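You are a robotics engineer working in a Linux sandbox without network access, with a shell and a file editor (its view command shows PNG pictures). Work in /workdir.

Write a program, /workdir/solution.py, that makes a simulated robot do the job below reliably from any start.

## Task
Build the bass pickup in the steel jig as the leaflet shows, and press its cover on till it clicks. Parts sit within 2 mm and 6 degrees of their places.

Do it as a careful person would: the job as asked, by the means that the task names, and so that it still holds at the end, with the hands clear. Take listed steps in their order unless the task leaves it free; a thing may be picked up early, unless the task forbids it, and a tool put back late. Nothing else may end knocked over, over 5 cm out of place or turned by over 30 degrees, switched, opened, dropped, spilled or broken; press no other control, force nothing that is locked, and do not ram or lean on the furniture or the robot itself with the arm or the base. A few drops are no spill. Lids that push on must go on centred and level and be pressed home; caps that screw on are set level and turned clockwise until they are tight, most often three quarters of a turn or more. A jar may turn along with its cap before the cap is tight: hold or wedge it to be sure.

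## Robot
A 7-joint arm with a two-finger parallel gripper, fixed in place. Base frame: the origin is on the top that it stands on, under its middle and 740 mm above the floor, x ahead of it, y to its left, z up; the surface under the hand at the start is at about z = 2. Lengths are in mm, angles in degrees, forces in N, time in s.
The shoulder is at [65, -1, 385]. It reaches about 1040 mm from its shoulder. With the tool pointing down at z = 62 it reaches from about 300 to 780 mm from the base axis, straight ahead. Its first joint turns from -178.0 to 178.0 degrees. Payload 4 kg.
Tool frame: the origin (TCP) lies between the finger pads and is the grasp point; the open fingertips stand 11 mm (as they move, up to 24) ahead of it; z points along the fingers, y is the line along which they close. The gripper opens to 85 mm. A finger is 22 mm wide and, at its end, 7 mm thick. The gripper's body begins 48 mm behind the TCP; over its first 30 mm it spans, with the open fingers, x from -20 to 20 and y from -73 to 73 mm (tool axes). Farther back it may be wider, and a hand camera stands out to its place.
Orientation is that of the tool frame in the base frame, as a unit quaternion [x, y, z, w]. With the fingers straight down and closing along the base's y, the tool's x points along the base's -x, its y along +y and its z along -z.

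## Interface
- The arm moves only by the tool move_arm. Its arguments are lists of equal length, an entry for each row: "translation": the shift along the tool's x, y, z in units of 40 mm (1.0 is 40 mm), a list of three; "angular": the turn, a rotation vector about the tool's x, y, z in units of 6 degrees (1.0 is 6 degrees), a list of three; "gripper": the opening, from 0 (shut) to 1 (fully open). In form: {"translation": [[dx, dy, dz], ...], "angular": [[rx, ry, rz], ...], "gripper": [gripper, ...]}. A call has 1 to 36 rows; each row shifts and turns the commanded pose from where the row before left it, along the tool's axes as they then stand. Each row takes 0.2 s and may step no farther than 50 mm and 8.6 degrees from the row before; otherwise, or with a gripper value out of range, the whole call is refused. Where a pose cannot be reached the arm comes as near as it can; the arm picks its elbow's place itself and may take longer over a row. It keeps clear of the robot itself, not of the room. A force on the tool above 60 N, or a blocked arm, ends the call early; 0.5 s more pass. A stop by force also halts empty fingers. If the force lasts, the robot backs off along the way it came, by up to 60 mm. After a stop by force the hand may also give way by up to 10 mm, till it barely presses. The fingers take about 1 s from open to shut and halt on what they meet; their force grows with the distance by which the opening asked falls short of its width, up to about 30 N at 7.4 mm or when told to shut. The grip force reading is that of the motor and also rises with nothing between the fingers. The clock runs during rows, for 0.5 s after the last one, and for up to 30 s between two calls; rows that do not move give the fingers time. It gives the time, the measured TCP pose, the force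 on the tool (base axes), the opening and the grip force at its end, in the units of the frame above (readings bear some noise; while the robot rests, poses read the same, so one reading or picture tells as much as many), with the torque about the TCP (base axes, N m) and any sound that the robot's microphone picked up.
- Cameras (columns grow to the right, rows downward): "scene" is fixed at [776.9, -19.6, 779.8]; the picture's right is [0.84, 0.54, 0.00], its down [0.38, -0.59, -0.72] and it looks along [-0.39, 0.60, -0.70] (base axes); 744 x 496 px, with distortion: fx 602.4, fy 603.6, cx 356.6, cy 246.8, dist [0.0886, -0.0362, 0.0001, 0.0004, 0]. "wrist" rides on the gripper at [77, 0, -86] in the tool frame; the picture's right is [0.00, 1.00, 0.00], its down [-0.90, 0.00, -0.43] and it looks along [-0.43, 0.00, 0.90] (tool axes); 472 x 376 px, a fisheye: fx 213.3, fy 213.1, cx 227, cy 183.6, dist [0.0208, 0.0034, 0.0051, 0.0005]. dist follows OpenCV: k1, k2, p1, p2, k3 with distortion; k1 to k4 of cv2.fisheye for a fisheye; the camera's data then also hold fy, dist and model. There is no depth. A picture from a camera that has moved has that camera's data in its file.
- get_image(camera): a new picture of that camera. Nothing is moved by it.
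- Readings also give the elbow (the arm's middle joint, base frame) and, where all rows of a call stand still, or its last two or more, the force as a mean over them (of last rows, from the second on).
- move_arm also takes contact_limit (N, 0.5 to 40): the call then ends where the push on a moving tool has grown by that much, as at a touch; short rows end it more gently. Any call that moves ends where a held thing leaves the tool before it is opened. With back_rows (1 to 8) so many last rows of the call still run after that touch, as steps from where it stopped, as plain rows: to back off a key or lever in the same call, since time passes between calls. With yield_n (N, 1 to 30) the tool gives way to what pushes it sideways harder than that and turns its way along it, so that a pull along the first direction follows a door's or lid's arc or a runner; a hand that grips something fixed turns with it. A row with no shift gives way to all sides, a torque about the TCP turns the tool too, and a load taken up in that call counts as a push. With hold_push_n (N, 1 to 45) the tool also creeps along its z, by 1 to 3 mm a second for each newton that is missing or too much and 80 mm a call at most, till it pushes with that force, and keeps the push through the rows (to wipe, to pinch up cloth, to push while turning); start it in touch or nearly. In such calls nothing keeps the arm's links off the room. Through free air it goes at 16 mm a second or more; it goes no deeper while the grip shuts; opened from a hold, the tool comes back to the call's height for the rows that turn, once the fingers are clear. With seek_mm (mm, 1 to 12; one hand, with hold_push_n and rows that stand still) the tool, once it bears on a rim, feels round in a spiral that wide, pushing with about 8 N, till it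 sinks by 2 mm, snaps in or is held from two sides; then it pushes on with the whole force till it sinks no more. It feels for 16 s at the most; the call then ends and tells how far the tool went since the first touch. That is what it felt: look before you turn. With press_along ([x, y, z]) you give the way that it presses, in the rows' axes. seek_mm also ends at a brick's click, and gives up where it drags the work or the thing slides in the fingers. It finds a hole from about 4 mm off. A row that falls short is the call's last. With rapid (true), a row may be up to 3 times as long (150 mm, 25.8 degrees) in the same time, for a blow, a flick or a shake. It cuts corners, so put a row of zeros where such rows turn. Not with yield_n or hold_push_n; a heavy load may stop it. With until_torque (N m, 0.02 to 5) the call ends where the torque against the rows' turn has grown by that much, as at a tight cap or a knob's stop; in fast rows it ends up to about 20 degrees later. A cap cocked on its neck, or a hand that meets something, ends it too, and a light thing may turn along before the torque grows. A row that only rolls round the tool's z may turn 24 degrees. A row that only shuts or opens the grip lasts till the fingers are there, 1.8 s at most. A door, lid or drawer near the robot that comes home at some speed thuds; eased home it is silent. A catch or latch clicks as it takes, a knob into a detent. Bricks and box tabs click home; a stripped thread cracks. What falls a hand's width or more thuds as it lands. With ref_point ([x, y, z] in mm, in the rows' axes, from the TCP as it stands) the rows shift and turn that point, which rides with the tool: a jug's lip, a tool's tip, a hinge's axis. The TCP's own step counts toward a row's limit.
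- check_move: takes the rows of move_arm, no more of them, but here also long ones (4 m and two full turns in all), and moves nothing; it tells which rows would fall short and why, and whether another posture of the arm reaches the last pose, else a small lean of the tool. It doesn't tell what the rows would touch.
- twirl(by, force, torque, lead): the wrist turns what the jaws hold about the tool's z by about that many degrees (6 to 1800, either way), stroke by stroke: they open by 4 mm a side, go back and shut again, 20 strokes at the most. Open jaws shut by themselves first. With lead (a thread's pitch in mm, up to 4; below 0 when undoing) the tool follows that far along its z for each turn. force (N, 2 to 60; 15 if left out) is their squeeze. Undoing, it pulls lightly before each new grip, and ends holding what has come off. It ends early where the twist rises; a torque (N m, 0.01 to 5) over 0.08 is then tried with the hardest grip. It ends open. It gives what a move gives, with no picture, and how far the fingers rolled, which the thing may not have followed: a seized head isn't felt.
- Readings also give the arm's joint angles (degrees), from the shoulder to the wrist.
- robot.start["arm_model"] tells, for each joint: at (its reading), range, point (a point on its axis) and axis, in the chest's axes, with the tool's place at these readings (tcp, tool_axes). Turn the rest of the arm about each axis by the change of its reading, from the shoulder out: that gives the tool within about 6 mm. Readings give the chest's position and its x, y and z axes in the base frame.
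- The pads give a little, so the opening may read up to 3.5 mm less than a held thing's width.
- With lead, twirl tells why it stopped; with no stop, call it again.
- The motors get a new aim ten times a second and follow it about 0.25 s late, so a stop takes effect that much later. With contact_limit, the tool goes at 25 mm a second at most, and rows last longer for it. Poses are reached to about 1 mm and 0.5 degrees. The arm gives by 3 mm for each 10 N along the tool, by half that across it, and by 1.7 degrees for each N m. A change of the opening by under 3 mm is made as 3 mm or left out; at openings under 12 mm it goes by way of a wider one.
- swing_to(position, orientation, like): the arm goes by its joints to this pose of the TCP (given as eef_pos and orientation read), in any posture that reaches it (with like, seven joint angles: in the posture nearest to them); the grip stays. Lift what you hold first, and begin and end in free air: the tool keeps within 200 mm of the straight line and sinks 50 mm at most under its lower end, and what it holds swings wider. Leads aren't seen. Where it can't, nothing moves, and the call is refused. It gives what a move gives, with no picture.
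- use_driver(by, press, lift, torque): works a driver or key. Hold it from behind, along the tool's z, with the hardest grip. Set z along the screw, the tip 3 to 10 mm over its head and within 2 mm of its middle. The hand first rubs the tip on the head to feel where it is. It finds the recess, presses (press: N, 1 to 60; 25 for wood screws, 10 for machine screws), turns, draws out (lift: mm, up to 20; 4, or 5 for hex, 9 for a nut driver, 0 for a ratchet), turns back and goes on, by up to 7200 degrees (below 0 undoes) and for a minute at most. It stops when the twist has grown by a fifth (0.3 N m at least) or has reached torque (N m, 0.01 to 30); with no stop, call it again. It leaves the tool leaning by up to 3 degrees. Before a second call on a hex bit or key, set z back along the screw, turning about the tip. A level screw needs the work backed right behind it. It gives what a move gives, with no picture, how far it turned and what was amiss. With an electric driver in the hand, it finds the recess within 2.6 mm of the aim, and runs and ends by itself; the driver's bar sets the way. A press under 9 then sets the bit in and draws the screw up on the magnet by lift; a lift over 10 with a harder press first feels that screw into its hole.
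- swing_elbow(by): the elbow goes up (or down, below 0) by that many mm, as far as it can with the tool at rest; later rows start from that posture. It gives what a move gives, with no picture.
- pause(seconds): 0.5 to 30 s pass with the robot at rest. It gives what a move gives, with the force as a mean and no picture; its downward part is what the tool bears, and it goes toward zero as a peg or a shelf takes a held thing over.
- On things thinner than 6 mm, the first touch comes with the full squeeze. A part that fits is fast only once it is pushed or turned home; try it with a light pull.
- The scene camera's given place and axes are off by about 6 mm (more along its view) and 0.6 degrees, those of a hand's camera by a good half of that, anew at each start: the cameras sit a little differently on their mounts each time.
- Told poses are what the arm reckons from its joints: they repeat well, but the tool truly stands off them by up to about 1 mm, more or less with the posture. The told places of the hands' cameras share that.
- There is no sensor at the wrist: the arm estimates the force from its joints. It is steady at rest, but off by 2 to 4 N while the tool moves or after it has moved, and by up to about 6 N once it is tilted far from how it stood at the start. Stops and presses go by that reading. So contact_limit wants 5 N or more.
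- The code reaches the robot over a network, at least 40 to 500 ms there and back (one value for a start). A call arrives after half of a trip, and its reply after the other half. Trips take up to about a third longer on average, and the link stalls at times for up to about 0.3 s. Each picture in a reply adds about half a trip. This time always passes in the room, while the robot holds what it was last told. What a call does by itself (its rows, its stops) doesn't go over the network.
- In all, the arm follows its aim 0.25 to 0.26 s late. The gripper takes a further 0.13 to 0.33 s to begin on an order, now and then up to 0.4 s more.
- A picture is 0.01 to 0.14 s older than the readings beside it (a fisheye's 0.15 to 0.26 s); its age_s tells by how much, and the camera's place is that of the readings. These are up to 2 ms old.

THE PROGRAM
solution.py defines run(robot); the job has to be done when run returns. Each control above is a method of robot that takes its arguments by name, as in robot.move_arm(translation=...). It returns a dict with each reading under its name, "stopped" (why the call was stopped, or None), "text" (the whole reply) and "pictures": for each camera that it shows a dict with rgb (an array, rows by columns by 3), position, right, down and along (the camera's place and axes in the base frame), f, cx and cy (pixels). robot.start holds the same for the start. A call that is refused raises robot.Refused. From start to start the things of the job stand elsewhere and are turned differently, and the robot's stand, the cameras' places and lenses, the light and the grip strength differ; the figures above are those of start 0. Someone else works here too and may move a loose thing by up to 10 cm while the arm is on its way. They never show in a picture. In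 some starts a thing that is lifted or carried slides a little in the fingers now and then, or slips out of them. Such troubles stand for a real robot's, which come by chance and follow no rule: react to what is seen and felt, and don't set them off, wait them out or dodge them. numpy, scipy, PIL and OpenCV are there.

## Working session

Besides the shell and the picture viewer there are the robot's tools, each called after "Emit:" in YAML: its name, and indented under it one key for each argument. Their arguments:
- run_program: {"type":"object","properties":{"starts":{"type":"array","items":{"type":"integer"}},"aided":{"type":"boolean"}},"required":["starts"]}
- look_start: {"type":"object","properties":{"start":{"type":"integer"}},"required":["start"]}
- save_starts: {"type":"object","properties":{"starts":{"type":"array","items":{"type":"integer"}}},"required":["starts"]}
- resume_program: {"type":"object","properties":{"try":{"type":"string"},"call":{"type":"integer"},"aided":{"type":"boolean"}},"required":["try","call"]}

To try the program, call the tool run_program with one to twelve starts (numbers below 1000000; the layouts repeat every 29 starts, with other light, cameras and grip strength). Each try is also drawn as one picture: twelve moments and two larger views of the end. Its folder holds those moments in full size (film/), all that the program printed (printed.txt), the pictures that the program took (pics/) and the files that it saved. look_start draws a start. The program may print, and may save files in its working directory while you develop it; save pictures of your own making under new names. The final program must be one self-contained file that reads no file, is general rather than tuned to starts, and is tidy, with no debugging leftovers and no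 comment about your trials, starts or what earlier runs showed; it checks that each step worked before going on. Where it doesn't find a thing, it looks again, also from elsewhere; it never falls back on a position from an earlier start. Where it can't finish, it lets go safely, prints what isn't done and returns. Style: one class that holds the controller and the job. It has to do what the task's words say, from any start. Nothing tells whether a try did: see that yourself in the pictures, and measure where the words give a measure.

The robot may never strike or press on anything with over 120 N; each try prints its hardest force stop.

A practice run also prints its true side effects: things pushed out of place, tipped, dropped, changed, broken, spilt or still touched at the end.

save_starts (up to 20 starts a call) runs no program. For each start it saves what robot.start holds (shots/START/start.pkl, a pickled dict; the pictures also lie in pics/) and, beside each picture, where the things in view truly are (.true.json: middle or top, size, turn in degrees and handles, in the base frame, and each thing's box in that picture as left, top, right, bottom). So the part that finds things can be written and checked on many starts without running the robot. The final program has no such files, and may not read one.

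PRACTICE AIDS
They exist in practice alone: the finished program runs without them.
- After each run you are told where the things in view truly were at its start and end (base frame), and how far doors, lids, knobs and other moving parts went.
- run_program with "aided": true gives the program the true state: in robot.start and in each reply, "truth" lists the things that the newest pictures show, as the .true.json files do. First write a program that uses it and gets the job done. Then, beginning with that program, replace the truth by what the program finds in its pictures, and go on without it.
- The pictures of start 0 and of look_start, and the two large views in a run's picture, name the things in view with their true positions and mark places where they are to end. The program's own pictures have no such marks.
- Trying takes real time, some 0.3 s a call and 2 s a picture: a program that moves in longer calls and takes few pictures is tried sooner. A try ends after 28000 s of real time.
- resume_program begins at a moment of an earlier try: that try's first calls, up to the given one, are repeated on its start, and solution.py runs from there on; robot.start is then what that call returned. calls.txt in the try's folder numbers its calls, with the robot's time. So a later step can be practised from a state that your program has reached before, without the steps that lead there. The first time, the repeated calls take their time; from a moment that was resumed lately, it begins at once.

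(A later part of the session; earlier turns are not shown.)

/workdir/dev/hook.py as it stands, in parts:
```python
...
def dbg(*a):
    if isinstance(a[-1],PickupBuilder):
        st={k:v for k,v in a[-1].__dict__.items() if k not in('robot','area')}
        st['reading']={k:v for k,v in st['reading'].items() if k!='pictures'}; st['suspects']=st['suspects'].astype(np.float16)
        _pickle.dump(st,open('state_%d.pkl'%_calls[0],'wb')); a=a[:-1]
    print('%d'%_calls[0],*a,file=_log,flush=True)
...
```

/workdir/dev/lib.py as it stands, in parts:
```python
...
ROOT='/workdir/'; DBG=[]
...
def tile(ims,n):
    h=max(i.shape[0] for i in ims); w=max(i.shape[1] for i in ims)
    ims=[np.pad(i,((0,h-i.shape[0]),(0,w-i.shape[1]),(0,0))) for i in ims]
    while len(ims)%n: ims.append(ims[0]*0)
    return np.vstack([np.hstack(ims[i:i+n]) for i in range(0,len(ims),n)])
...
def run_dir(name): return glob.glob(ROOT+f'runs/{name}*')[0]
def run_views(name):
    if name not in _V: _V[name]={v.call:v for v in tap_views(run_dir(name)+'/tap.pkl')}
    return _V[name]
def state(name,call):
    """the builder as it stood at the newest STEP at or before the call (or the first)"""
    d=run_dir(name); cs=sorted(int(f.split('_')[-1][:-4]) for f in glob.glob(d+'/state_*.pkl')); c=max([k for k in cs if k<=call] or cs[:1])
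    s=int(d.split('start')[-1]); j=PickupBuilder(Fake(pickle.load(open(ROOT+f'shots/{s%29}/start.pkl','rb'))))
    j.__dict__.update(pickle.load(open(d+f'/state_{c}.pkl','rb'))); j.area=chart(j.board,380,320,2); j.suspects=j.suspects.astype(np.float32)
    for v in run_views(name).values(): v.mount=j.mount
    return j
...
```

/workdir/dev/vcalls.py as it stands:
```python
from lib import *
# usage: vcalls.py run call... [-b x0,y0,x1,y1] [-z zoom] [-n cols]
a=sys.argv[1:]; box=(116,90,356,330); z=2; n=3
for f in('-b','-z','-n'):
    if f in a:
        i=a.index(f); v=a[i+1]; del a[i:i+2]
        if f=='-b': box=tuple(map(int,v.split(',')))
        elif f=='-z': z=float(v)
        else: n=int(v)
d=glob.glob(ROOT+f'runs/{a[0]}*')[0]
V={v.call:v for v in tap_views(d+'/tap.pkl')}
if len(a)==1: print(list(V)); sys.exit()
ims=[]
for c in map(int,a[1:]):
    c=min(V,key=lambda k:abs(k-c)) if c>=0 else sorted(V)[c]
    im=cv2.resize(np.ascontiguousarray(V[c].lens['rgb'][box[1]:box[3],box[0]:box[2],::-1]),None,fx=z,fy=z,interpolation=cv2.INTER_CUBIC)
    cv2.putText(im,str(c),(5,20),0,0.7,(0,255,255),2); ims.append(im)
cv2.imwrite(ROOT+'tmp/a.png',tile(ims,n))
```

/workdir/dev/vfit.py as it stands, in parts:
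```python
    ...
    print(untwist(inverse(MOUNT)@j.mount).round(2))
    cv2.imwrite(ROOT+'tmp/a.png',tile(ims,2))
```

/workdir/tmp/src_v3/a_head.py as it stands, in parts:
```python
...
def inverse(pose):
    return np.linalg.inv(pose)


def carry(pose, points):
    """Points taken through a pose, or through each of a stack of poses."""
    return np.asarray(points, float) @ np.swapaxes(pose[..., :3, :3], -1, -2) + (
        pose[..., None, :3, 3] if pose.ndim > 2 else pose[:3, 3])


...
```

Emit:
run_program:
  starts: [90,91,92,93]
  aided: true

```text
start 90: the program ran to its end; ended at 1255 s after 692 calls; force stops 0; side effects: none; picture: runs/020_start90/film.png
truly, at the start (base frame, mm): pickup jig middle [445.0, 430.0, 23.0], turned 90.0 degrees; bar magnet middle [345.0, 265.0, 21.0], turned 90.0 degrees; base plate middle [352.0, 494.0, 22.0], turned -99.0 degrees; wound coil middle [547.0, 395.0, 14.0], turned -47.0 degrees; wound coil middle [437.0, 572.0, 17.0], turned 48.0 degrees; pole piece middle [281.0, 186.0, 12.0], turned -87.0 degrees; pole piece middle [337.0, 204.0, 20.0], turned -170.0 degrees; pole piece middle [420.0, 207.0, 20.0], turned 91.0 degrees; pole piece middle [379.0, 260.0, 20.0], turned -96.0 degrees; pole piece middle [550.0, 302.0, 12.0], turned 137.0 degrees; pole piece middle [307.0, 581.0, 20.0], turned 51.0 degrees; pole piece middle [391.0, 317.0, 20.0], turned 167.0 degrees; pole piece middle [277.0, 405.0, 12.0], turned 27.0 degrees; bass pickup cover middle [537.0, 618.0, 17.0], turned 149.0 degrees; blue job board middle [415.0, 430.0, 10.0], turned 90.0 degrees; polish bottle middle [480.0, 130.0, 52.0], turned 90.0 degrees
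truly, at the end (base frame, mm): pickup jig middle [445.0, 430.0, 23.0], turned 90.0 degrees; bar magnet middle [446.0, 431.0, 25.0], turned 90.0 degrees; base plate middle [445.0, 431.0, 34.0], turned -90.0 degrees; wound coil middle [456.0, 431.0, 37.0], turned 91.0 degrees; wound coil middle [434.0, 431.0, 37.0], turned 90.0 degrees; pole piece middle [435.0, 440.0, 38.0], turned -105.0 degrees; pole piece middle [456.0, 459.0, 38.0], turned 139.0 degrees; pole piece middle [435.0, 421.0, 38.0], turned 177.0 degrees; pole piece middle [420.0, 493.0, 27.0], turned 89.0 degrees; pole piece middle [435.0, 459.0, 38.0], turned 118.0 degrees; pole piece middle [415.0, 367.0, 27.0], turned -25.0 degrees; pole piece middle [456.0, 440.0, 38.0], turned 179.0 degrees; pole piece middle [456.0, 421.0, 38.0], turned -53.0 degrees; bass pickup cover middle [538.0, 618.0, 17.0], turned 149.0 degrees; blue job board middle [415.0, 430.0, 10.0], turned 90.0 degrees; polish bottle middle [480.0, 130.0, 52.0], turned 90.0 degrees
Setback: dropped all.
The pole lies amiss and is taken up again.
The pole lies amiss and is taken up again.
The pole lies amiss and is taken up again.
The pole lies amiss and is taken up again.
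Setback: there is no room to grasp the pole.
The pole lies amiss and is taken up again.
The pole lies amiss and is taken up again.
Setback: the fingers missed the pole.
The pole lies amiss and is taken up again.
Setback: the fingers missed the pole.
Setback: there is no room to grasp the pole.
The pole lies amiss and is taken up again.
Setback: the fingers missed the pole.
Setback: there is no room to grasp the pole.
Setback: no pole was found.
Setback: there is no room to grasp the pole.
Setback: no pole was found.
Setback: there is no room to grasp the pole.
Setback: no pole was found.
Setback: there is no room to grasp the pole.
Not fitted: 2 x pole, 1 x cover.

start 91: the program ran to its end; ended at 954 s after 613 calls; force stops 0; side effects: bp pole on the floor; picture: runs/020_start91/film.png
truly, at the start (base frame, mm): pickup jig middle [529.0, 472.0, 23.0], turned -24.0 degrees; bar magnet middle [345.0, 265.0, 21.0], turned 90.0 degrees; base plate middle [362.0, 470.0, 23.0], turned 176.0 degrees; wound coil middle [526.0, 635.0, 17.0], turned 14.0 degrees; wound coil middle [410.0, 659.0, 17.0], turned -168.0 degrees; pole piece middle [284.0, 182.0, 12.0], turned 5.0 degrees; pole piece middle [499.0, 357.0, 20.0], turned 167.0 degrees; pole piece middle [543.0, 215.0, 12.0], turned -71.0 degrees; pole piece middle [447.0, 378.0, 20.0], turned 135.0 degrees; pole piece middle [403.0, 296.0, 20.0], turned -101.0 degrees; pole piece middle [531.0, 350.0, 20.0], turned -135.0 degrees; pole piece middle [434.0, 286.0, 20.0], turned 105.0 degrees; pole piece middle [315.0, 565.0, 20.0], turned 122.0 degrees; bass pickup cover middle [296.0, 623.0, 18.0], turned -163.0 degrees; leaflet middle [-14.0, 521.0, 133.0], turned 72.0 degrees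; blue job board middle [415.0, 430.0, 10.0], turned 90.0 degrees
truly, at the end (base frame, mm): pickup jig middle [529.0, 472.0, 23.0], turned -24.0 degrees; bar magnet middle [529.0, 472.0, 25.0], turned -24.0 degrees; base plate middle [529.0, 472.0, 34.0], turned 156.0 degrees; wound coil middle [533.0, 482.0, 37.0], turned -24.0 degrees; wound coil middle [524.0, 462.0, 37.0], turned 156.0 degrees; pole piece middle [491.0, 433.0, 15.0], turned 146.0 degrees; pole piece middle [559.0, 471.0, 38.0], turned 138.0 degrees; pole piece middle [492.0, 385.0, 20.0], turned 123.0 degrees; pole piece middle [550.0, 515.0, 12.0], turned 57.0 degrees; pole piece middle [531.0, 350.0, 20.0], turned -135.0 degrees; pole piece middle [434.0, 286.0, 20.0], turned 105.0 degrees; pole piece middle [531.0, 490.0, 48.0], turned -84.0 degrees; bass pickup cover middle [295.0, 623.0, 18.0], turned -163.0 degrees; blue job board middle [415.0, 430.0, 10.0], turned 90.0 degrees; fret oil bottle middle [549.0, 130.0, 43.0], turned 90.0 degrees; polish bottle middle [480.0, 130.0, 52.0], turned 90.0 degrees
Setback: dropped all.
Setback: the pole would not go in.
The pole lies amiss and is taken up again.
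Setback: the pole is not in its seat.
Setback: the pole is not in its seat.
Setback: the pole is not in its seat.
Setback: the pole is not in its seat.
Setback: the pole is not in its seat.
Setback: the pole is not in its seat.
Setback: the pole is not in its seat.
Setback: the pole is not in its seat.
Setback: the pole is not in its seat.
Setback: the pole is not in its seat.
Setback: the pole is not in its seat.
Not fitted: 8 x pole, 1 x cover.

start 92: the program ran to its end; ended at 981 s after 647 calls; force stops 0; side effects: bp pole on the floor; bp pole on the floor; picture: runs/020_start92/film.png
truly, at the start (base frame, mm): pickup jig middle [463.0, 473.0, 23.0], turned 127.0 degrees; bar magnet middle [295.0, 315.0, 21.0], turned 90.0 degrees; base plate middle [232.0, 485.0, 14.0], turned 176.0 degrees; wound coil middle [504.0, 654.0, 14.0], turned 143.0 degrees; wound coil middle [357.0, 669.0, 17.0], turned -32.0 degrees; pole piece middle [232.0, 265.0, 12.0], turned -153.0 degrees; pole piece middle [326.0, 530.0, 20.0], turned 107.0 degrees; pole piece middle [502.0, 337.0, 12.0], turned 90.0 degrees; pole piece middle [233.0, 340.0, 12.0], turned -3.0 degrees; pole piece middle [281.0, 402.0, 20.0], turned 21.0 degrees; pole piece middle [348.0, 567.0, 20.0], turned 64.0 degrees; pole piece middle [353.0, 421.0, 20.0], turned 175.0 degrees; pole piece middle [456.0, 602.0, 20.0], turned 115.0 degrees; bass pickup cover middle [246.0, 673.0, 18.0], turned 136.0 degrees; leaflet middle [-73.0, 511.0, 133.0], turned 84.0 degrees
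truly, at the end (base frame, mm): pickup jig middle [505.0, 525.0, 27.0], turned 109.0 degrees; base plate middle [507.0, 525.0, 38.0], turned -71.0 degrees; wound coil middle [518.0, 528.0, 39.0], turned 109.0 degrees; wound coil middle [498.0, 521.0, 42.0], turned -72.0 degrees; pole piece middle [489.0, 554.0, 55.0], turned 42.0 degrees; pole piece middle [527.0, 501.0, 38.0], turned 80.0 degrees; pole piece middle [519.0, 399.0, 7.0], turned 136.0 degrees; pole piece middle [501.0, 512.0, 42.0], turned 118.0 degrees; pole piece middle [521.0, 519.0, 39.0], turned -113.0 degrees; pole piece middle [507.0, 494.0, 41.0], turned 89.0 degrees; bass pickup cover middle [234.0, 686.0, 10.0], turned 143.0 degrees; blue job board middle [416.0, 557.0, 28.0], turned 82.0 degrees; maple caddy middle [374.0, 895.0, 13.0], turned 98.0 degrees; leaflet middle [-73.0, 511.0, 133.0], turned 84.0 degrees
Setback: dropped all.
The pole lies amiss and is taken up again.
The pole lies amiss and is taken up again.
Setback: the fingers missed the pole.
The pole lies amiss and is taken up again.
Setback: the fingers missed the pole.
The pole lies amiss and is taken up again.
Setback: the fingers missed the pole.
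Setback: the fingers missed the pole.
The pole lies amiss and is taken up again.
Setback: there is no room to grasp the pole.
The pole lies amiss and is taken up again.
Setback: the fingers missed the pole.
The pole lies amiss and is taken up again.
Setback: the fingers missed the pole.
Setback: the fingers missed the pole.
Setback: the fingers missed the pole.
Setback: stopped in row 9: the held thing left the tool; the commanded pose is now the measured one.
Setback: the jig was not found.
Setback: the jig was not found.
Not fitted: 4 x pole, 1 x cover.

start 93: the program ran to its end; ended at 1178 s after 630 calls; force stops 0; side effects: none; picture: runs/020_start93/film.png
truly, at the start (base frame, mm): pickup jig middle [395.0, 480.0, 23.0], turned 90.0 degrees; bar magnet middle [295.0, 315.0, 21.0], turned 90.0 degrees; base plate middle [421.0, 274.0, 22.0], turned -89.0 degrees; wound coil middle [476.0, 592.0, 17.0], turned -166.0 degrees; wound coil middle [406.0, 667.0, 17.0], turned -142.0 degrees; pole piece middle [386.0, 353.0, 20.0], turned 2.0 degrees; pole piece middle [226.0, 396.0, 12.0], turned -146.0 degrees; pole piece middle [255.0, 257.0, 20.0], turned -163.0 degrees; pole piece middle [461.0, 466.0, 20.0], turned 112.0 degrees; pole piece middle [227.0, 482.0, 12.0], turned 106.0 degrees; pole piece middle [361.0, 361.0, 20.0], turned -143.0 degrees; pole piece middle [503.0, 439.0, 12.0], turned 119.0 degrees; pole piece middle [297.0, 382.0, 20.0], turned 4.0 degrees; bass pickup cover middle [279.0, 639.0, 18.0], turned -178.0 degrees; fret oil bottle middle [499.0, 180.0, 43.0], turned 90.0 degrees; polish bottle middle [430.0, 180.0, 52.0], turned 90.0 degrees
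truly, at the end (base frame, mm): pickup jig middle [395.0, 480.0, 23.0], turned 90.0 degrees; bar magnet middle [395.0, 480.0, 25.0], turned 91.0 degrees; base plate middle [395.0, 480.0, 34.0], turned -90.0 degrees; wound coil middle [406.0, 480.0, 37.0], turned -90.0 degrees; wound coil middle [384.0, 480.0, 37.0], turned -89.0 degrees; pole piece middle [386.0, 353.0, 20.0], turned 2.0 degrees; pole piece middle [338.0, 474.0, 15.0], turned -90.0 degrees; pole piece middle [423.0, 535.0, 32.0], turned -141.0 degrees; pole piece middle [461.0, 466.0, 20.0], turned 112.0 degrees; pole piece middle [385.0, 511.0, 48.0], turned 88.0 degrees; pole piece middle [361.0, 361.0, 20.0], turned -143.0 degrees; pole piece middle [395.0, 601.0, 20.0], turned -21.0 degrees; pole piece middle [507.0, 506.0, 7.0], turned 0.0 degrees; bass pickup cover middle [279.0, 639.0, 18.0], turned -178.0 degrees; blue job board middle [365.0, 480.0, 10.0], turned 90.0 degrees; maple caddy middle [365.0, 858.0, 13.0], turned 90.0 degrees
Setback: the fingers missed the coil.
Setback: dropped all.
The pole lies amiss and is taken up again.
The pole lies amiss and is taken up again.
The pole lies amiss and is taken up again.
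The pole lies amiss and is taken up again.
The pole lies amiss and is taken up again.
The pole lies amiss and is taken up again.
Setback: the fingers missed the pole.
The pole lies amiss and is taken up again.
The pole lies amiss and is taken up again.
The pole lies amiss and is taken up again.
The pole lies amiss and is taken up again.
Setback: the pole is not where it was.
The pole lies amiss and is taken up again.
The pole lies amiss and is taken up again.
The pole lies amiss and is taken up again.
The pole lies amiss and is taken up again.
Setback: there is no room to grasp the pole.
The pole lies amiss and is taken up again.
The pole lies amiss and is taken up again.
The pole lies amiss and is taken up again.
Setback: the pole is not where it was.
The pole lies amiss and is taken up again.
The pole lies amiss and is taken up again.
The pole lies amiss and is taken up again.
Setback: the fingers missed the pole.
The pole lies amiss and is taken up again.
Setback: the pole would not go in.
The pole lies amiss and is taken up again.
The pole lies amiss and is taken up again.
Setback: the fingers missed the pole.
The pole lies amiss and is taken up again.
Setback: the fingers missed the pole.
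Setback: the pole would not go in.
The pole lies amiss and is taken up again.
The pole lies amiss and is taken up again.
Setback: the fingers missed the pole.
The pole lies amiss and is taken up again.
Setback: there is no room to grasp the pole.
Not fitted: 8 x pole, 1 x cover.
```

```bash
cd /workdir; cat > dev/log.sh <<'E'
#!/bin/bash
# log.sh run from [lines]
grep -v "  move" /workdir/runs/$1*/dbg.txt | grep -vE " jig [0-9]| hold |elbow| STEP |seated" | awk -v a=${2:-0} '$1>=a' | sed -E 's/np.float64//g; s/array//g; s/ +/ /g; s/([0-9]\.[0-9]{2})[0-9]+/\1/g' | cut -c1-${W:-260} | head -${3:-70}
E
chmod +x dev/log.sh; dev/log.sh 020_start92 200 100 | grep -v DROPPED
```

```text
213 survey cover 245,672,17 t9 0.77; pole 455,602,19 t1 0.59; pole 352,421,19 t2 0.57; pole 348,567,19 t1 0.54; pole 495,396,11 t4 0.51; lying pole 212,712,5 t0 0.22; lying pole 369,274,13 t0 0.16; lying pole 366,314,13 t0 0.16; lying pole 444,268,13 t0 0.14;
222 on jig pole [-16. -2. 36.] t1 s0.52 m0.31; lying pole [-1. 23. 31.] t0 s0.46 m0.29; lying pole [-7. 23. 31.] t0 s0.41 m0.26; lying pole [-13. 23. 31.] t0 s0.39 m0.24; lying pole [ 3. 23. 31.] t0 s0.41 m0.24;
225 sighted pole 0.6 [-0.12 0.02 -0.07 -0.27 -0.21 0. ]
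225 grasp [ 0. 0. -26.1 0. -0. 75. ] 22.5 7
233 seat pole drop 4.5 gap 4.2 [ 0.12 0.02 4.21 0.07 -0.11 0.05]
236 felt 0.3 0.8
239 sighted lying pole 0.39 [-0.49 -0.43 -0.03 0. -0.02 0.27]
239 grasp [ -10.99 0. -24.08 -46.59 0. -173.87] 22.5 19
244 SETBACK the fingers missed the pole
263 survey cover 245,673,17 t9 0.75; pole 455,602,18 t2 0.63; pole 352,421,19 t0 0.56; pole 347,567,18 t0 0.49; pole 495,396,11 t4 0.46; lying pole 296,287,14 t0 0.23; lying pole 445,271,13 t0 0.21; lying pole 296,342,15 t0 0.14;
272 on jig lying pole [ 2. 23. 31.] t0 s0.45 m0.29; lying pole [-5. 23. 31.] t0 s0.42 m0.26; lying pole [-10. 23. 32.] t0 s0.40 m0.24; lying pole [ 7. 23. 32.] t0 s0.41 m0.23; pole [30. 12. 21.] t0 s0.33 m0.21;
275 sighted lying pole 0.53 [ 1.66 -5.05 -0.98 -0.2 -1.59 -0.54]
275 grasp [ 11.04 0. -24.43 0. -30. 0. ] 22.5 23
279 SETBACK the fingers missed the pole
298 survey cover 245,673,16 t9 0.73; pole 455,602,19 t1 0.58; pole 348,567,19 t1 0.57; pole 352,421,19 t2 0.56; pole 495,396,11 t4 0.48; lying pole 214,712,5 t0 0.21; lying pole 449,314,13 t0 0.17; lying pole 448,354,12 t0 0.15;
307 on jig lying pole [ 2. 23. 31.] t0 s0.45 m0.28; pole [30. 12. 21.] t1 s0.39 m0.27; lying pole [-5. 23. 31.] t0 s0.39 m0.24; lying pole [ 6. 23. 32.] t0 s0.41 m0.23; lying pole [-13. 23. 31.] t0 s0.36 m0.22;
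309 felt 4.4 4.7
312 sighted pole 0.45 [ 0.98 1.11 0.04 -0.53 -0.17 -0. ]
312 grasp [ -0. -0. -27.09 0. -0. 75. ] 22.5 8
316 SETBACK the fingers missed the pole
335 survey cover 245,672,17 t9 0.75; pole 455,602,18 t2 0.61; pole 352,421,19 t0 0.58; pole 347,567,19 t1 0.48; pole 495,396,11 t4 0.47; lying pole 448,274,13 t0 0.18; lying pole 44,699,5 t0 0.14; lying pole 445,350,13 t0 0.13;
344 on jig lying pole [ 3. 23. 31.] t0 s0.40 m0.26; pole [29. 11. 22.] t1 s0.36 m0.14; lying pole [-57. 4. 16.] t0 s0.27 m0.13; pole [-42. -21. 16.] t4 s0.23 m0.12; pole [ 48. -22. 17.] t4 s0.24 m0.10;
347 sighted pole 0.57 [-0.27 0.33 -0.05 2.56 0.43 -0. ]
347 grasp [ -0.5 -0.5 -26.96 -1.96 4.74 44.97] 22.5 9
355 seat pole drop 3.8 gap 3.3 [-0.32 0.06 3.3 0.34 0.14 -0.06]
358 felt -0.1 0.3
361 sighted pole 0.67 [ 0.03 -0.44 -0.11 2.16 -0.28 0. ]
361 grasp [ -0. 0. -26.1 -0. -0. 90. ] 22.5 10
370 seat pole drop 4.5 gap 4.2 [ 0.04 -0.28 4.18 0.11 0.07 0. ]
373 felt 0.0 0.3
376 sighted pole 0.64 [-0.12 -0.05 -0.07 1.55 0.56 -0. ]
376 grasp [ 0. 0. -26.1 0. -0. 60. ] 22.5 9
384 seat pole drop 8.5 gap 6.7 [-0.18 0.04 6.68 0.03 0.02 -0.17]
387 felt -0.4 -0.2
390 sighted pole 0.65 [-1.08 0.26 -0.35 -1.15 1.06 -0.01]
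390 grasp [ -11.9 0. -29.71 -46.59 0. -173.87] 22.5 58
395 SETBACK the fingers missed the pole
414 survey cover 245,672,17 t9 0.76; pole 495,396,11 t3 0.35; lying pole 214,711,5 t0 0.21; lying pole 448,314,13 t0 0.20; lying pole 368,274,13 t0 0.16;
423 on jig lying pole [ 2. 23. 31.] t0 s0.43 m0.30; lying pole [-17. 23. 31.] t0 s0.39 m0.30; lying pole [-13. 23. 31.] t0 s0.40 m0.29; lying pole [-7. 23. 31.] t0 s0.40 m0.28; lying pole [-23. 23. 31.] t0 s0.36 m0.26;
426 sighted lying pole 0.57 [ 0.78 -5.35 0.35 0.01 -0.34 0.8 ]
426 SETBACK there is no room to grasp the pole
445 survey cover 244,672,16 t9 0.77; pole 495,396,10 t3 0.33; lying pole 448,274,13 t0 0.19; lying pole 368,274,13 t0 0.12; lying pole 449,311,13 t0 0.11;
454 on jig lying pole [ 3. 23. 31.] t0 s0.45 m0.32; lying pole [-16. 23. 31.] t0 s0.38 m0.29; lying pole [-6. 23. 31.] t0 s0.40 m0.28; lying pole [-24. 23. 31.] t0 s0.40 m0.28; lying pole [-12. 23. 31.] t0 s0.36 m0.27;
457 sighted lying pole 0.63 [ 0.03 -0.54 0.07 0. 0.01 -0.51]
457 grasp [ 0. -7.4 -23.72 -7.85 7.85 89.75] 33.0 81
462 SETBACK the fingers missed the pole
481 survey cover 245,672,16 t9 0.77; pole 496,396,11 t3 0.33; lying pole 212,712,5 t0 0.24; lying pole 448,314,13 t0 0.19; lying pole 445,270,13 t0 0.15;
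490 on jig lying pole [ 1. 23. 31.] t0 s0.43 m0.30; lying pole [-6. 23. 31.] t0 s0.42 m0.30; lying pole [-17. 23. 31.] t0 s0.39 m0.30; lying pole [-13. 23. 31.] t0 s0.40 m0.30; lying pole [-25. 23. 31.] t0 s0.39 m0.27;
493 sighted lying pole 0.54 [-2.5 -5.97 0.83 -0.01 0.16 -6.04]
493 grasp [ 0. -8.92 -23.69 -15.69 15.69 89. ] 33.0 110
498 SETBACK the fingers missed the pole
517 survey cover 245,673,17 t9 0.75; pole 496,396,10 t2 0.32; lying pole 297,342,14 t0 0.14; lying pole 445,350,13 t0 0.14; lying pole 449,312,13 t0 0.13;
526 on jig lying pole [-17. 23. 31.] t0 s0.37 m0.28; lying pole [-13. 23. 31.] t0 s0.37 m0.27; lying pole [-25. 23. 31.] t0 s0.36 m0.26; pole [29. 11. 22.] t0 s0.37 m0.19; pole [-18. 22. 25.] t2 s0.28 m0.16;
529 sighted pole 0.68 [-0.21 0.89 -0.12 0.98 -0.67 -0. ]
529 grasp [ -11.5 -3.08 -30.6 -42.81 -5.64 -159.78] 22.5 83
534 SETBACK the fingers missed the pole
553 survey cover 244,673,17 t9 0.76; pole 495,397,11 t3 0.22; lying pole 213,712,5 t0 0.23; lying pole 451,315,13 t0 0.16; lying pole 448,355,13 t0 0.15;
562 on jig lying pole [-2. 23. 31.] t0 s0.38 m0.27; lying pole [ 5. 23. 31.] t0 s0.41 m0.27; lying pole [-17. 24. 31.] t0 s0.32 m0.25; lying pole [-24. 23. 31.] t0 s0.32 m0.23; lying pole [-56. 3. 16.] t0 s0.29 m0.17;
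566 sighted pole 0.55 [-0.05 0.17 -0.05 -0.12 1.13 -0. ]
566 grasp [ -9.38 -2.51 -31.42 -3.27 24.86 14.76] 22.5 79
571 SETBACK the fingers missed the pole
590 survey cover 244,672,16 t9 0.78; lying pole 508,405,7 t0 0.61; lying pole 292,287,14 t0 0.20; lying pole 368,274,14 t0 0.17; lying pole 453,273,13 t0 0.15;
600 on jig lying pole [-13. 23. 31.] t0 s0.45 m0.33; lying pole [-7. 23. 31.] t0 s0.45 m0.33; lying pole [-17. 23. 31.] t0 s0.43 m0.33; lying pole [ 1. 23. 31.] t0 s0.45 m0.32; lying pole [-26. 23. 32.] t0 s0.39 m0.28;
603 sighted lying pole 0.56 [-2.33 -0.11 -0.05 0. -0.05 -0.3 ]
603 grasp [ -15.09 0. -21.07 -68.88 0. -166.3 ] 22.5 4
607 park [362.24 565.17 33.59] (([-22.5 , -38.97, 0. ]), (-29.99)) 0.86
608 SETBACK stopped in row 9: the held thing left the tool; the commanded pose is now the measured one
627 survey cover 233,685,9 t0 0.77; lying pole 520,399,6 t0 0.51; pole 494,447,17 t8 0.27; pole 517,601,11 t2 0.18; lying pole 468,336,13 t0 0.15;
627 SETBACK the jig was not found
646 survey cover 233,685,9 t0 0.78; pole 493,448,15 t1 0.30; lying pole 521,399,4 t0 0.44; lying pole 482,417,10 t0 0.11; lying pole 476,375,10 t0 0.11;
646 SETBACK the jig was not found
```

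```bash
cd /workdir; grep -h DROPPED runs/020_start9*/dbg.txt | awk '{print $1}' | tr '\n' ' '; cd dev; python - <<'E'
from lib import *
ims=[]
for s in (90,91,92,93):
    name=f'020_start{s}'; V=run_views(name)
    cs=[int(l.split()[0]) for l in open(run_dir(name)+'/dbg.txt') if 'DROPPED' in l]
    ks=[k for k in sorted(V) if k<=cs[-1]][-3:]
    for k in ks[::2]:
        im=cv2.resize(np.ascontiguousarray(V[k].lens['rgb'][70:260,106:356,::-1]),None,fx=2,fy=2,interpolation=cv2.INTER_CUBIC); cv2.putText(im,f'{s} {k}',(5,20),0,0.7,(0,255,255),2); ims.append(im)
    j=state(name,cs[-1])
    for t in V[ks[1]].truth:
        if t['name']=='pole piece':
            p=carry(inverse(j.jig),t['centre'])
            if np.abs(p[:2]).max()<110: print(s,p.round(),t.get('tilt'))
cv2.imwrite(ROOT+'tmp/a.png',tile(ims,4)[:, :])
E
```

```text
116 135 154 173 192 116 135 154 173 192 118 137 156 175 194 142 161 180 199 218 90 [19. -6. 37.] 0
90 [-63. -25.  10.] 90
90 [-27.  -3.  32.] 89
90 [ 63. -31.  11.] 90
90 [-66.  72.  -1.] 90
91 [-34.  -7.  32.] 50
91 [17. 52. -2.] 90
91 [-21. -10.  32.] 90
91 [ -4. -47.  -3.] 180
91 [ -2. -17.  32.] 90
92 [30. -5. 32.] 90
92 [36. 12. 32.] 90
92 [-16.  -3.  37.] 0
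92 [-81.  19.  -4.] 180
92 [13. -2. 37.] 0
92 [108. -72.   4.] 0
93 [  6. -57.  -1.] 90
93 [-55.  28.  15.] 0
93 [14. 66.  3.] 0
93 [-28.  -8.  32.] 28
93 [-20.  18.  31.] 90
```

View /workdir/tmp/a.png

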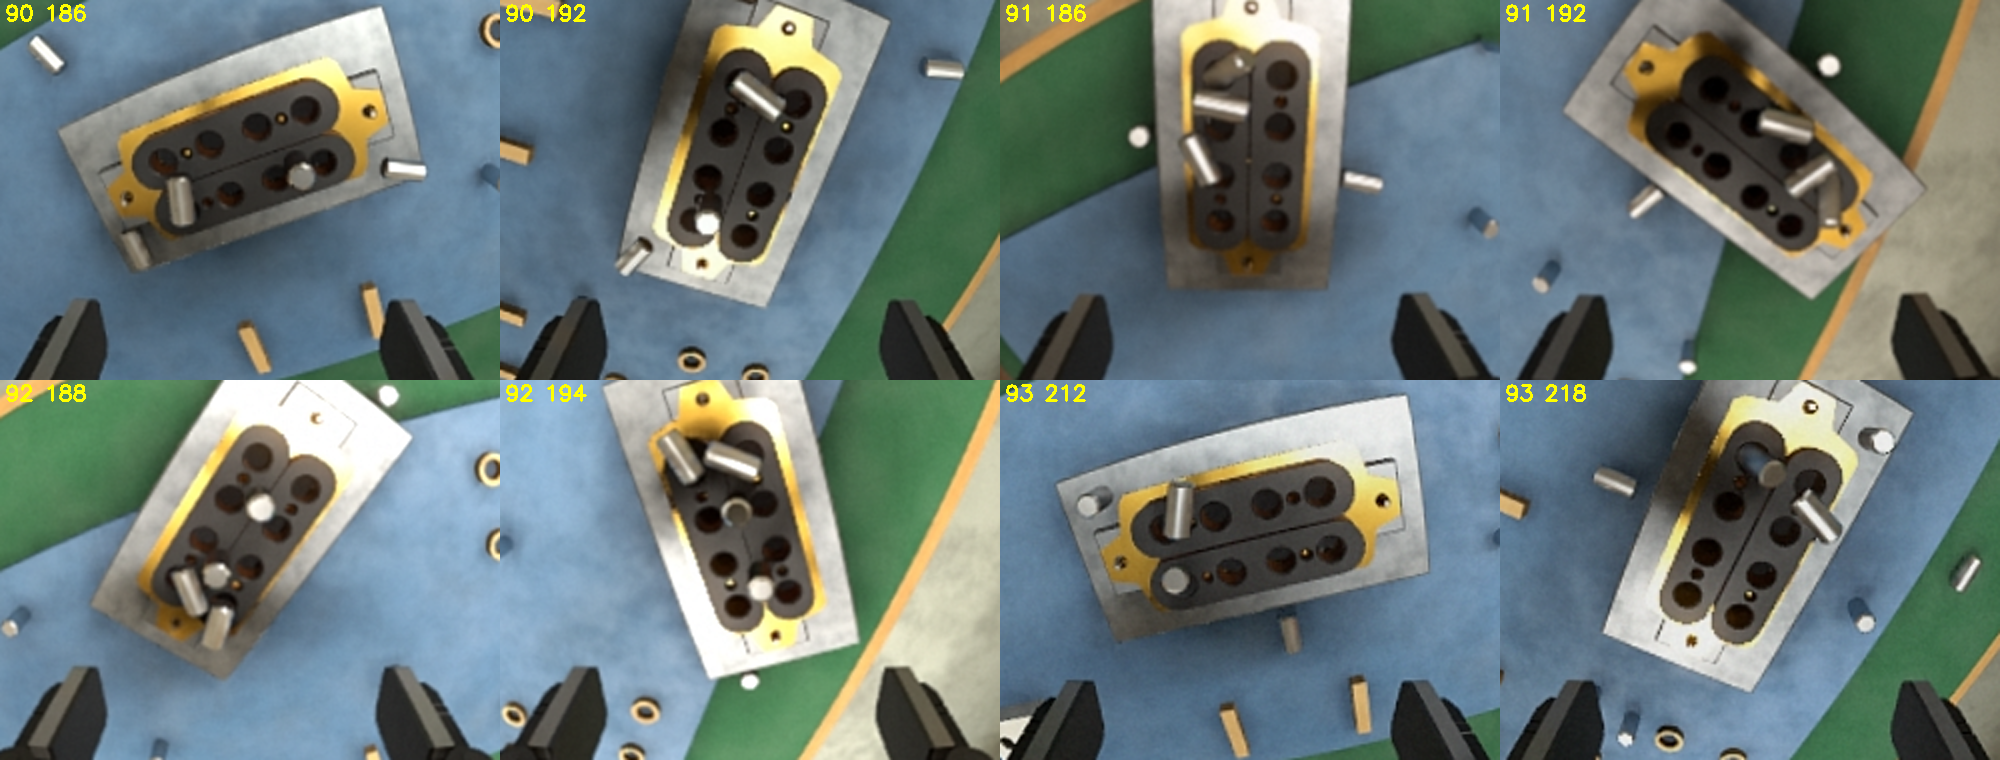

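```bash
cd /workdir; for d in runs/01[0-9]* runs/020*; do [ -f $d/dbg.txt ] || continue; n=$(grep -c " grasp \[" $d/dbg.txt); echo -n "${d#runs/}:$n "; done; echo; grep -B4 -H -E "SETBACK.*(left the tool|slipped)" runs/0[12]*/dbg.txt | grep -E "move|SETBACK" | sed -E 's/ +/ /g' | cut -c1-210 | tail -50; sed -n '/^603 /,/^609 /p' runs/020_start92/dbg.txt | cut -c1-220
```

```text
010_start44:13 011_start44:0 012_start44:0 013_start30:342 013_start44:7 014_start30:1 015_start58:17 015_start65:18 016_start60:15 016_start69:17 016_start71:4 016_start74:4 016_start75:15 016_start76:4 016_start79:14 016_start84:15 017_start71:5 017_start74:4 017_start76:5 017_start79:5 018_start76:0 019_start61:7 019_start62:5 019_start63:5 019_start64:28 019_start66:7 019_start67:1 020_start90:21 020_start91:12 020_start92:22 020_start93:18 
runs/013_start30/dbg.txt-957 move 5 [239.61 616.5 62.09] [ 0.2 -0.11 -0.01 0.07 0.01 0.05] [71 66 -6 58 7 55 12] 1662.0 48.4 [-0.6, -1.9, 0.4] 
runs/013_start30/dbg.txt-958 move 5 [239.91 615.89 56.59] [ 0.4 -0.81 0.69 -0.08 0.08 -0.13] [71 67 -6 59 7 54 12] 1663.9 48.4 [-3.4, -1.3, -0.2] 
runs/013_start30/dbg.txt-959 move 14 [239.91 615.89 35.59] [ 0.61 -0.71 -20.81 -0.08 0.24 -0.05] [71 67 -6 59 7 53 12] 1664.5 31.6 [-3.7, -1.7, -0.3] stopped in row 1: the held thing left the tool; the commande
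runs/013_start30/dbg.txt:959 SETBACK stopped in row 1: the held thing left the tool; the commanded pose is now the measured one
runs/013_start30/dbg.txt-1427 move 1 [240.07 616.11 37.09] [ 0.19 -0.27 -0.32 -0.02 -0.06 0.07] [ 69 69 -10 57 12 53 9] 2512.0 48.4 [-1.5, -1.4, 0.8] 
runs/013_start30/dbg.txt-1428 move 5 [239.99 616.17 62.18] [ 0.23 0.11 -0.52 -0.01 -0.04 0.05] [ 69 67 -10 58 12 55 9] 2513.8 48.4 [0.5, -0.9, -0.9] 
runs/013_start30/dbg.txt-1429 move 5 [240.04 615.43 56.42] [-0.23 -0.34 -6.68 -0.08 0.08 -0.04] [ 69 66 -10 59 12 55 9] 2515.3 36.8 [-1.1, -0.6, 1.5] stopped in row 5: the held thing left the tool; the commande
runs/013_start30/dbg.txt:1429 SETBACK stopped in row 5: the held thing left the tool; the commanded pose is now the measured one
runs/013_start30/dbg.txt-2568 move 5 [255.41 616.56 62.34] [ 0.04 -0.31 -0.16 -0.15 -0.06 0.06] [ 68 67 -11 56 13 56 9] 4574.1 48.4 [0.4, 0.3, 0.2] 
runs/013_start30/dbg.txt-2569 move 5 [255.39 615.99 57.04] [-0.19 -0.09 -0.26 -0.16 0.32 0.06] [ 67 68 -12 57 13 55 10] 4576.0 48.4 [-0.5, 1.3, 2.1] 
runs/013_start30/dbg.txt-2570 move 15 [255.39 615.99 36.04] [ -0.59 -0.49 -19.76 0. 0.16 0.06] [ 67 68 -12 57 13 55 10] 4576.6 37.2 [-1.4, 0.3, 1.6] stopped in row 1: the held thing left the tool; the commanded
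runs/013_start30/dbg.txt:2570 SETBACK stopped in row 1: the held thing left the tool; the commanded pose is now the measured one
runs/013_start30/dbg.txt-3538 move 1 [240.39 616.98 36.92] [ 0.42 0.11 -0.78 0.34 -0.4 -0.19] [ 68 70 -12 56 13 55 9] 6330.4 48.4 [-0.8, -0.3, 3.7] 
runs/013_start30/dbg.txt-3539 move 5 [240.42 617.1 62.16] [ 0.19 -0.72 -0.05 0.24 -0.28 -0.13] [ 68 67 -12 57 13 57 9] 6332.1 48.4 [-1.2, 0.1, 2.4] 
runs/013_start30/dbg.txt-3540 move 5 [240.43 616.61 57.01] [ 0.39 -0.14 -0.29 -0.24 0.08 -0.08] [ 68 67 -11 58 13 54 8] 6334.3 37.7 [-1.2, 1.0, 1.3] stopped in row 5: the held thing left the tool; the commanded
runs/013_start30/dbg.txt:3540 SETBACK stopped in row 5: the held thing left the tool; the commanded pose is now the measured one
runs/016_start69/dbg.txt-19 move 4 [293.33 366.51 56.1 ] [-0.11 -0.23 -0.1 -0.15 -0.06 0.06] [ 52 51 -10 105 23 29 9] 40.2 45.3 [-1.4, -1.4, 1.3] 
runs/016_start69/dbg.txt-20 move 6 [293.57 366.51 43.1 ] [-0.05 -0.06 -0.5 -0.15 -0.06 0.06] [ 53 52 -9 105 24 27 8] 42.1 45.3 [0.2, -2.5, 1.0] 
runs/016_start69/dbg.txt-21 move 1 [293.55 366.51 43.25] [ 0.78 -0.05 -0.21 0.06 -0.2 0.03] [ 53 53 -9 104 24 28 9] 43.7 32.1 [-0.3, -1.4, 3.5] 
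runs/016_start69/dbg.txt-22 move 5 [293.54 366.74 68.3 ] [ 0.25 0.57 -0.11 0.2 -0.14 0.02] [ 52 50 -11 105 23 31 10] 45.3 0.0 [-0.2, -2.9, 0.8] stopped in row 5: the held thing left the tool; the commande 
runs/016_start69/dbg.txt:22 SETBACK stopped in row 5: the held thing left the tool; the commanded pose is now the measured one
runs/016_start79/dbg.txt-150 move 5 [249.44 473.28 173.05] [ 0.12 -0.44 -0.45 -0.08 -0.24 -0.17] [62 42 -9 90 8 47 14] 288.3 20.9 [0.1, 0.7, -1.3] 
runs/016_start79/dbg.txt-152 move 5 [379.45 553.28 173.07] [ 0.42 0.35 0.27 0.16 -0.16 -0.08] [56 57 -7 56 7 66 26] 290.6 20.9 [0.6, -0.9, 0.5] 
runs/016_start79/dbg.txt-154 move 5 [249.45 633.28 173.05] [ 0.12 0.65 0.75 -0. -0.16 0.16] [70 61 -7 49 6 70 13] 292.9 20.9 [2.5, 0.6, -1.5] 
runs/016_start79/dbg.txt-156 move 6 [379.46 756.84 148.59] [ 0.01 -0.66 -1.77 -0.22 -0.09 -0.13] [ 59 72 -14 33 2 51 27] 295.4 0.0 [0.9, -0.8, -1.2] stopped in row 6: the held thing left the tool; the commande 
runs/016_start79/dbg.txt:156 SETBACK stopped in row 6: the held thing left the tool; the commanded pose is now the measured one
runs/017_start71/dbg.txt-20 move 6 [245.17 415.21 43.56] [ 0.05 -0.18 -0.65 0.15 -0.2 -0.05] [ 75 54 14 100 -19 31 40] 45.1 45.3 [0.0, 0.9, -1.1] 
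runs/017_start71/dbg.txt-21 move 1 [245.12 415.24 43.75] [-0.06 -0.22 -0.35 0.11 -0.14 -0.04] [ 75 54 14 100 -19 31 40] 47.3 31.9 [-0.3, 0.7, -0.8] 
runs/017_start71/dbg.txt-22 move 5 [245.05 415.23 68.85] [-0.73 -0.46 0.01 0.08 -0.1 -0.03] [ 76 50 14 101 -18 34 39] 49.2 31.9 [-1.0, 0.9, 0.3] 
runs/017_start71/dbg.txt-23 move 11 [347.23 611.92 62.81] [-60.28 -31.53 -5.23 0.52 0.3 0.53] [ 73 64 17 63 -16 58 34] 51.6 0.0 [0.9, 1.4, 1.9] stopped in row 7: the held thing left the tool; the commande 
runs/017_start71/dbg.txt:23 SETBACK stopped in row 7: the held thing left the tool; the commanded pose is now the measured one
runs/017_start79/dbg.txt-68 move 19 [464.8 540.72 49.79] [ 1.16 0.4 -0.48 -0.02 0.02 -0.02] [ 15 76 -46 85 57 9 12] 135.3 20.9 [0.7, 0.9, 0.7] 
runs/017_start79/dbg.txt-70 move 15 [464.8 540.72 28.79] [ 13.44 0.4 -15.11 -0.05 0.05 0.05] [ 25 69 -26 86 -61 10 118] 141.5 0.0 [1.9, 0.0, -2.0] stopped in row 1: the held thing left the tool; the commande 
runs/017_start79/dbg.txt:70 SETBACK stopped in row 1: the held thing left the tool; the commanded pose is now the measured one
runs/019_start61/dbg.txt-88 move 6 [389.4 465.54 44.34] [ 0.09 0.31 0. 0.33 -0.29 -0.25] [ 69 59 13 86 2 30 -39] 139.2 60.5 [-1.2, 0.5, 1.4] 
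runs/019_start61/dbg.txt-89 move 1 [389.46 465.47 44.36] [-0.17 0.01 -0.49 -0.27 -0.07 -0.24] [ 70 59 14 86 2 31 -39] 140.9 46.8 [-0.2, 1.8, 1.1] 
runs/019_start61/dbg.txt-90 move 5 [389.38 465.45 69.49] [ 0.42 -0.04 -0.96 -0.19 -0.05 -0.17] [ 70 56 14 86 2 33 -39] 142.5 46.8 [-0.3, 0.8, -1.1] 
runs/019_start61/dbg.txt-91 move 3 [445.91 429.05 72.3 ] [-28.8 -55.11 6.06 -8.07 15.22 3.94] [ 67 56 12 86 2 34 -37] 143.2 25.6 [0.0, 0.1, 0.1] stopped in row 1: the held thing left the tool; the commande 
runs/019_start61/dbg.txt:91 SETBACK stopped in row 1: the held thing left the tool; the commanded pose is now the measured one
runs/019_start61/dbg.txt-150 move 4 [553.03 395.55 51.74] [-0.56 -0.06 0.61 0.04 -0.16 -0.32] [ 39 72 10 47 -16 69 -75] 235.4 34.1 [-0.8, -1.4, -0.9] 
runs/019_start61/dbg.txt-151 move 6 [551.82 394.39 38.35] [-0.33 -0.09 -0.23 0.1 0.18 0.06] [ 39 73 10 48 -16 67 -75] 237.2 34.1 [-0.4, 0.1, 0.3] 
runs/019_start61/dbg.txt-152 move 1 [551.78 394.49 38.42] [-0.17 0.02 -0.26 0.07 0.13 0.04] [ 39 73 10 48 -16 67 -75] 238.6 20.8 [-0.4, 0.2, 0.6] 
runs/019_start61/dbg.txt-153 move 5 [551.76 394.52 63.51] [-0.14 0.03 0.23 0.05 0.08 0.18] [ 39 70 10 48 -16 69 -75] 240.4 0.0 [-0.8, -0.4, -0.8] stopped in row 5: the held thing left the tool; the commande 
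runs/019_start61/dbg.txt:153 SETBACK stopped in row 5: the held thing left the tool; the commanded pose is now the measured one
runs/020_start92/dbg.txt-606 move 1 [309.52 286.83 34.96] [ 0.1 -0.47 0.41 0.14 0.07 -0.06] [ 28 70 -5 80 -18 69 -19] 916.1 8.0 [3.2, 1.6, -1.3] 
runs/020_start92/dbg.txt-607 move 5 [309.45 286.97 59.85] [ 2.89 -0.66 0.29 0.1 0.41 -0.04] [ 27 67 -5 82 -18 70 -20] 917.6 8.0 [7.1, 2.1, -11.0] 
runs/020_start92/dbg.txt-608 move 17 [362.24 565.17 54.46] [ 46.85 137.94 21.62 -5.19 -44.92 -18.73] [ 65 58 13 80 -11 54 -63] 920.0 0.0 [-0.2, 0.6, -2.4] stopped in row 9: the held thing left the tool; the com
runs/020_start92/dbg.txt:608 SETBACK stopped in row 9: the held thing left the tool; the commanded pose is now the measured one
603  sighted lying pole 0.56 [-2.33 -0.11 -0.05  0.   -0.05 -0.3 ]
603  grasp [ -15.09    0.    -21.07  -68.88    0.   -166.3 ] 22.5 4
604   move 3 [309.66 286.93  51.74] [ 0.34 -0.28 -0.14 -0.25 -0.01 -0.16] [ 28  68  -5  81 -18  70 -19] 912.8 22.8 [1.7, -2.4, -3.1]   
605   move 7 [309.66 286.92  35.24] [0.35 0.33 0.99 0.18 0.1  0.28] [ 28  70  -5  81 -18  69 -19] 914.7 22.8 [3.3, -1.2, -2.5]   
606   move 1 [309.52 286.83  34.96] [ 0.1  -0.47  0.41  0.14  0.07 -0.06] [ 28  70  -5  80 -18  69 -19] 916.1 8.0 [3.2, 1.6, -1.3]   
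607   move 5 [309.45 286.97  59.85] [ 2.89 -0.66  0.29  0.1   0.41 -0.04] [ 27  67  -5  82 -18  70 -20] 917.6 8.0 [7.1, 2.1, -11.0]   
607  park [362.24 565.17  33.59] (array([-22.5 , -38.97,   0.  ]), np.float64(-29.999500469244246)) 0.8664035313345224
608   move 17 [362.24 565.17  54.46] [ 46.85 137.94  21.62  -5.19 -44.92 -18.73] [ 65  58  13  80 -11  54 -63] 920.0 0.0 [-0.2, 0.6, -2.4]  stopped in row 9: the held thing left the tool; the commande 
608 SETBACK stopped in row 9: the held thing left the tool; the commanded pose is now the measured one
609   move 5 [335.2 421.5 102.3] [ 0.36  0.04 -0.72  0.11 -0.01 -0.  ] [ 65  54  13  81 -11  57 -64] 921.6 0.0 [0.9, -0.1, -0.2] thud, thud, thud  
```

```bash
cd /workdir/dev; python vcalls.py 020_start92 390 529 566 603 -z 2 -n 4 -b 136,130,336,330
```

```text
(no output)
```

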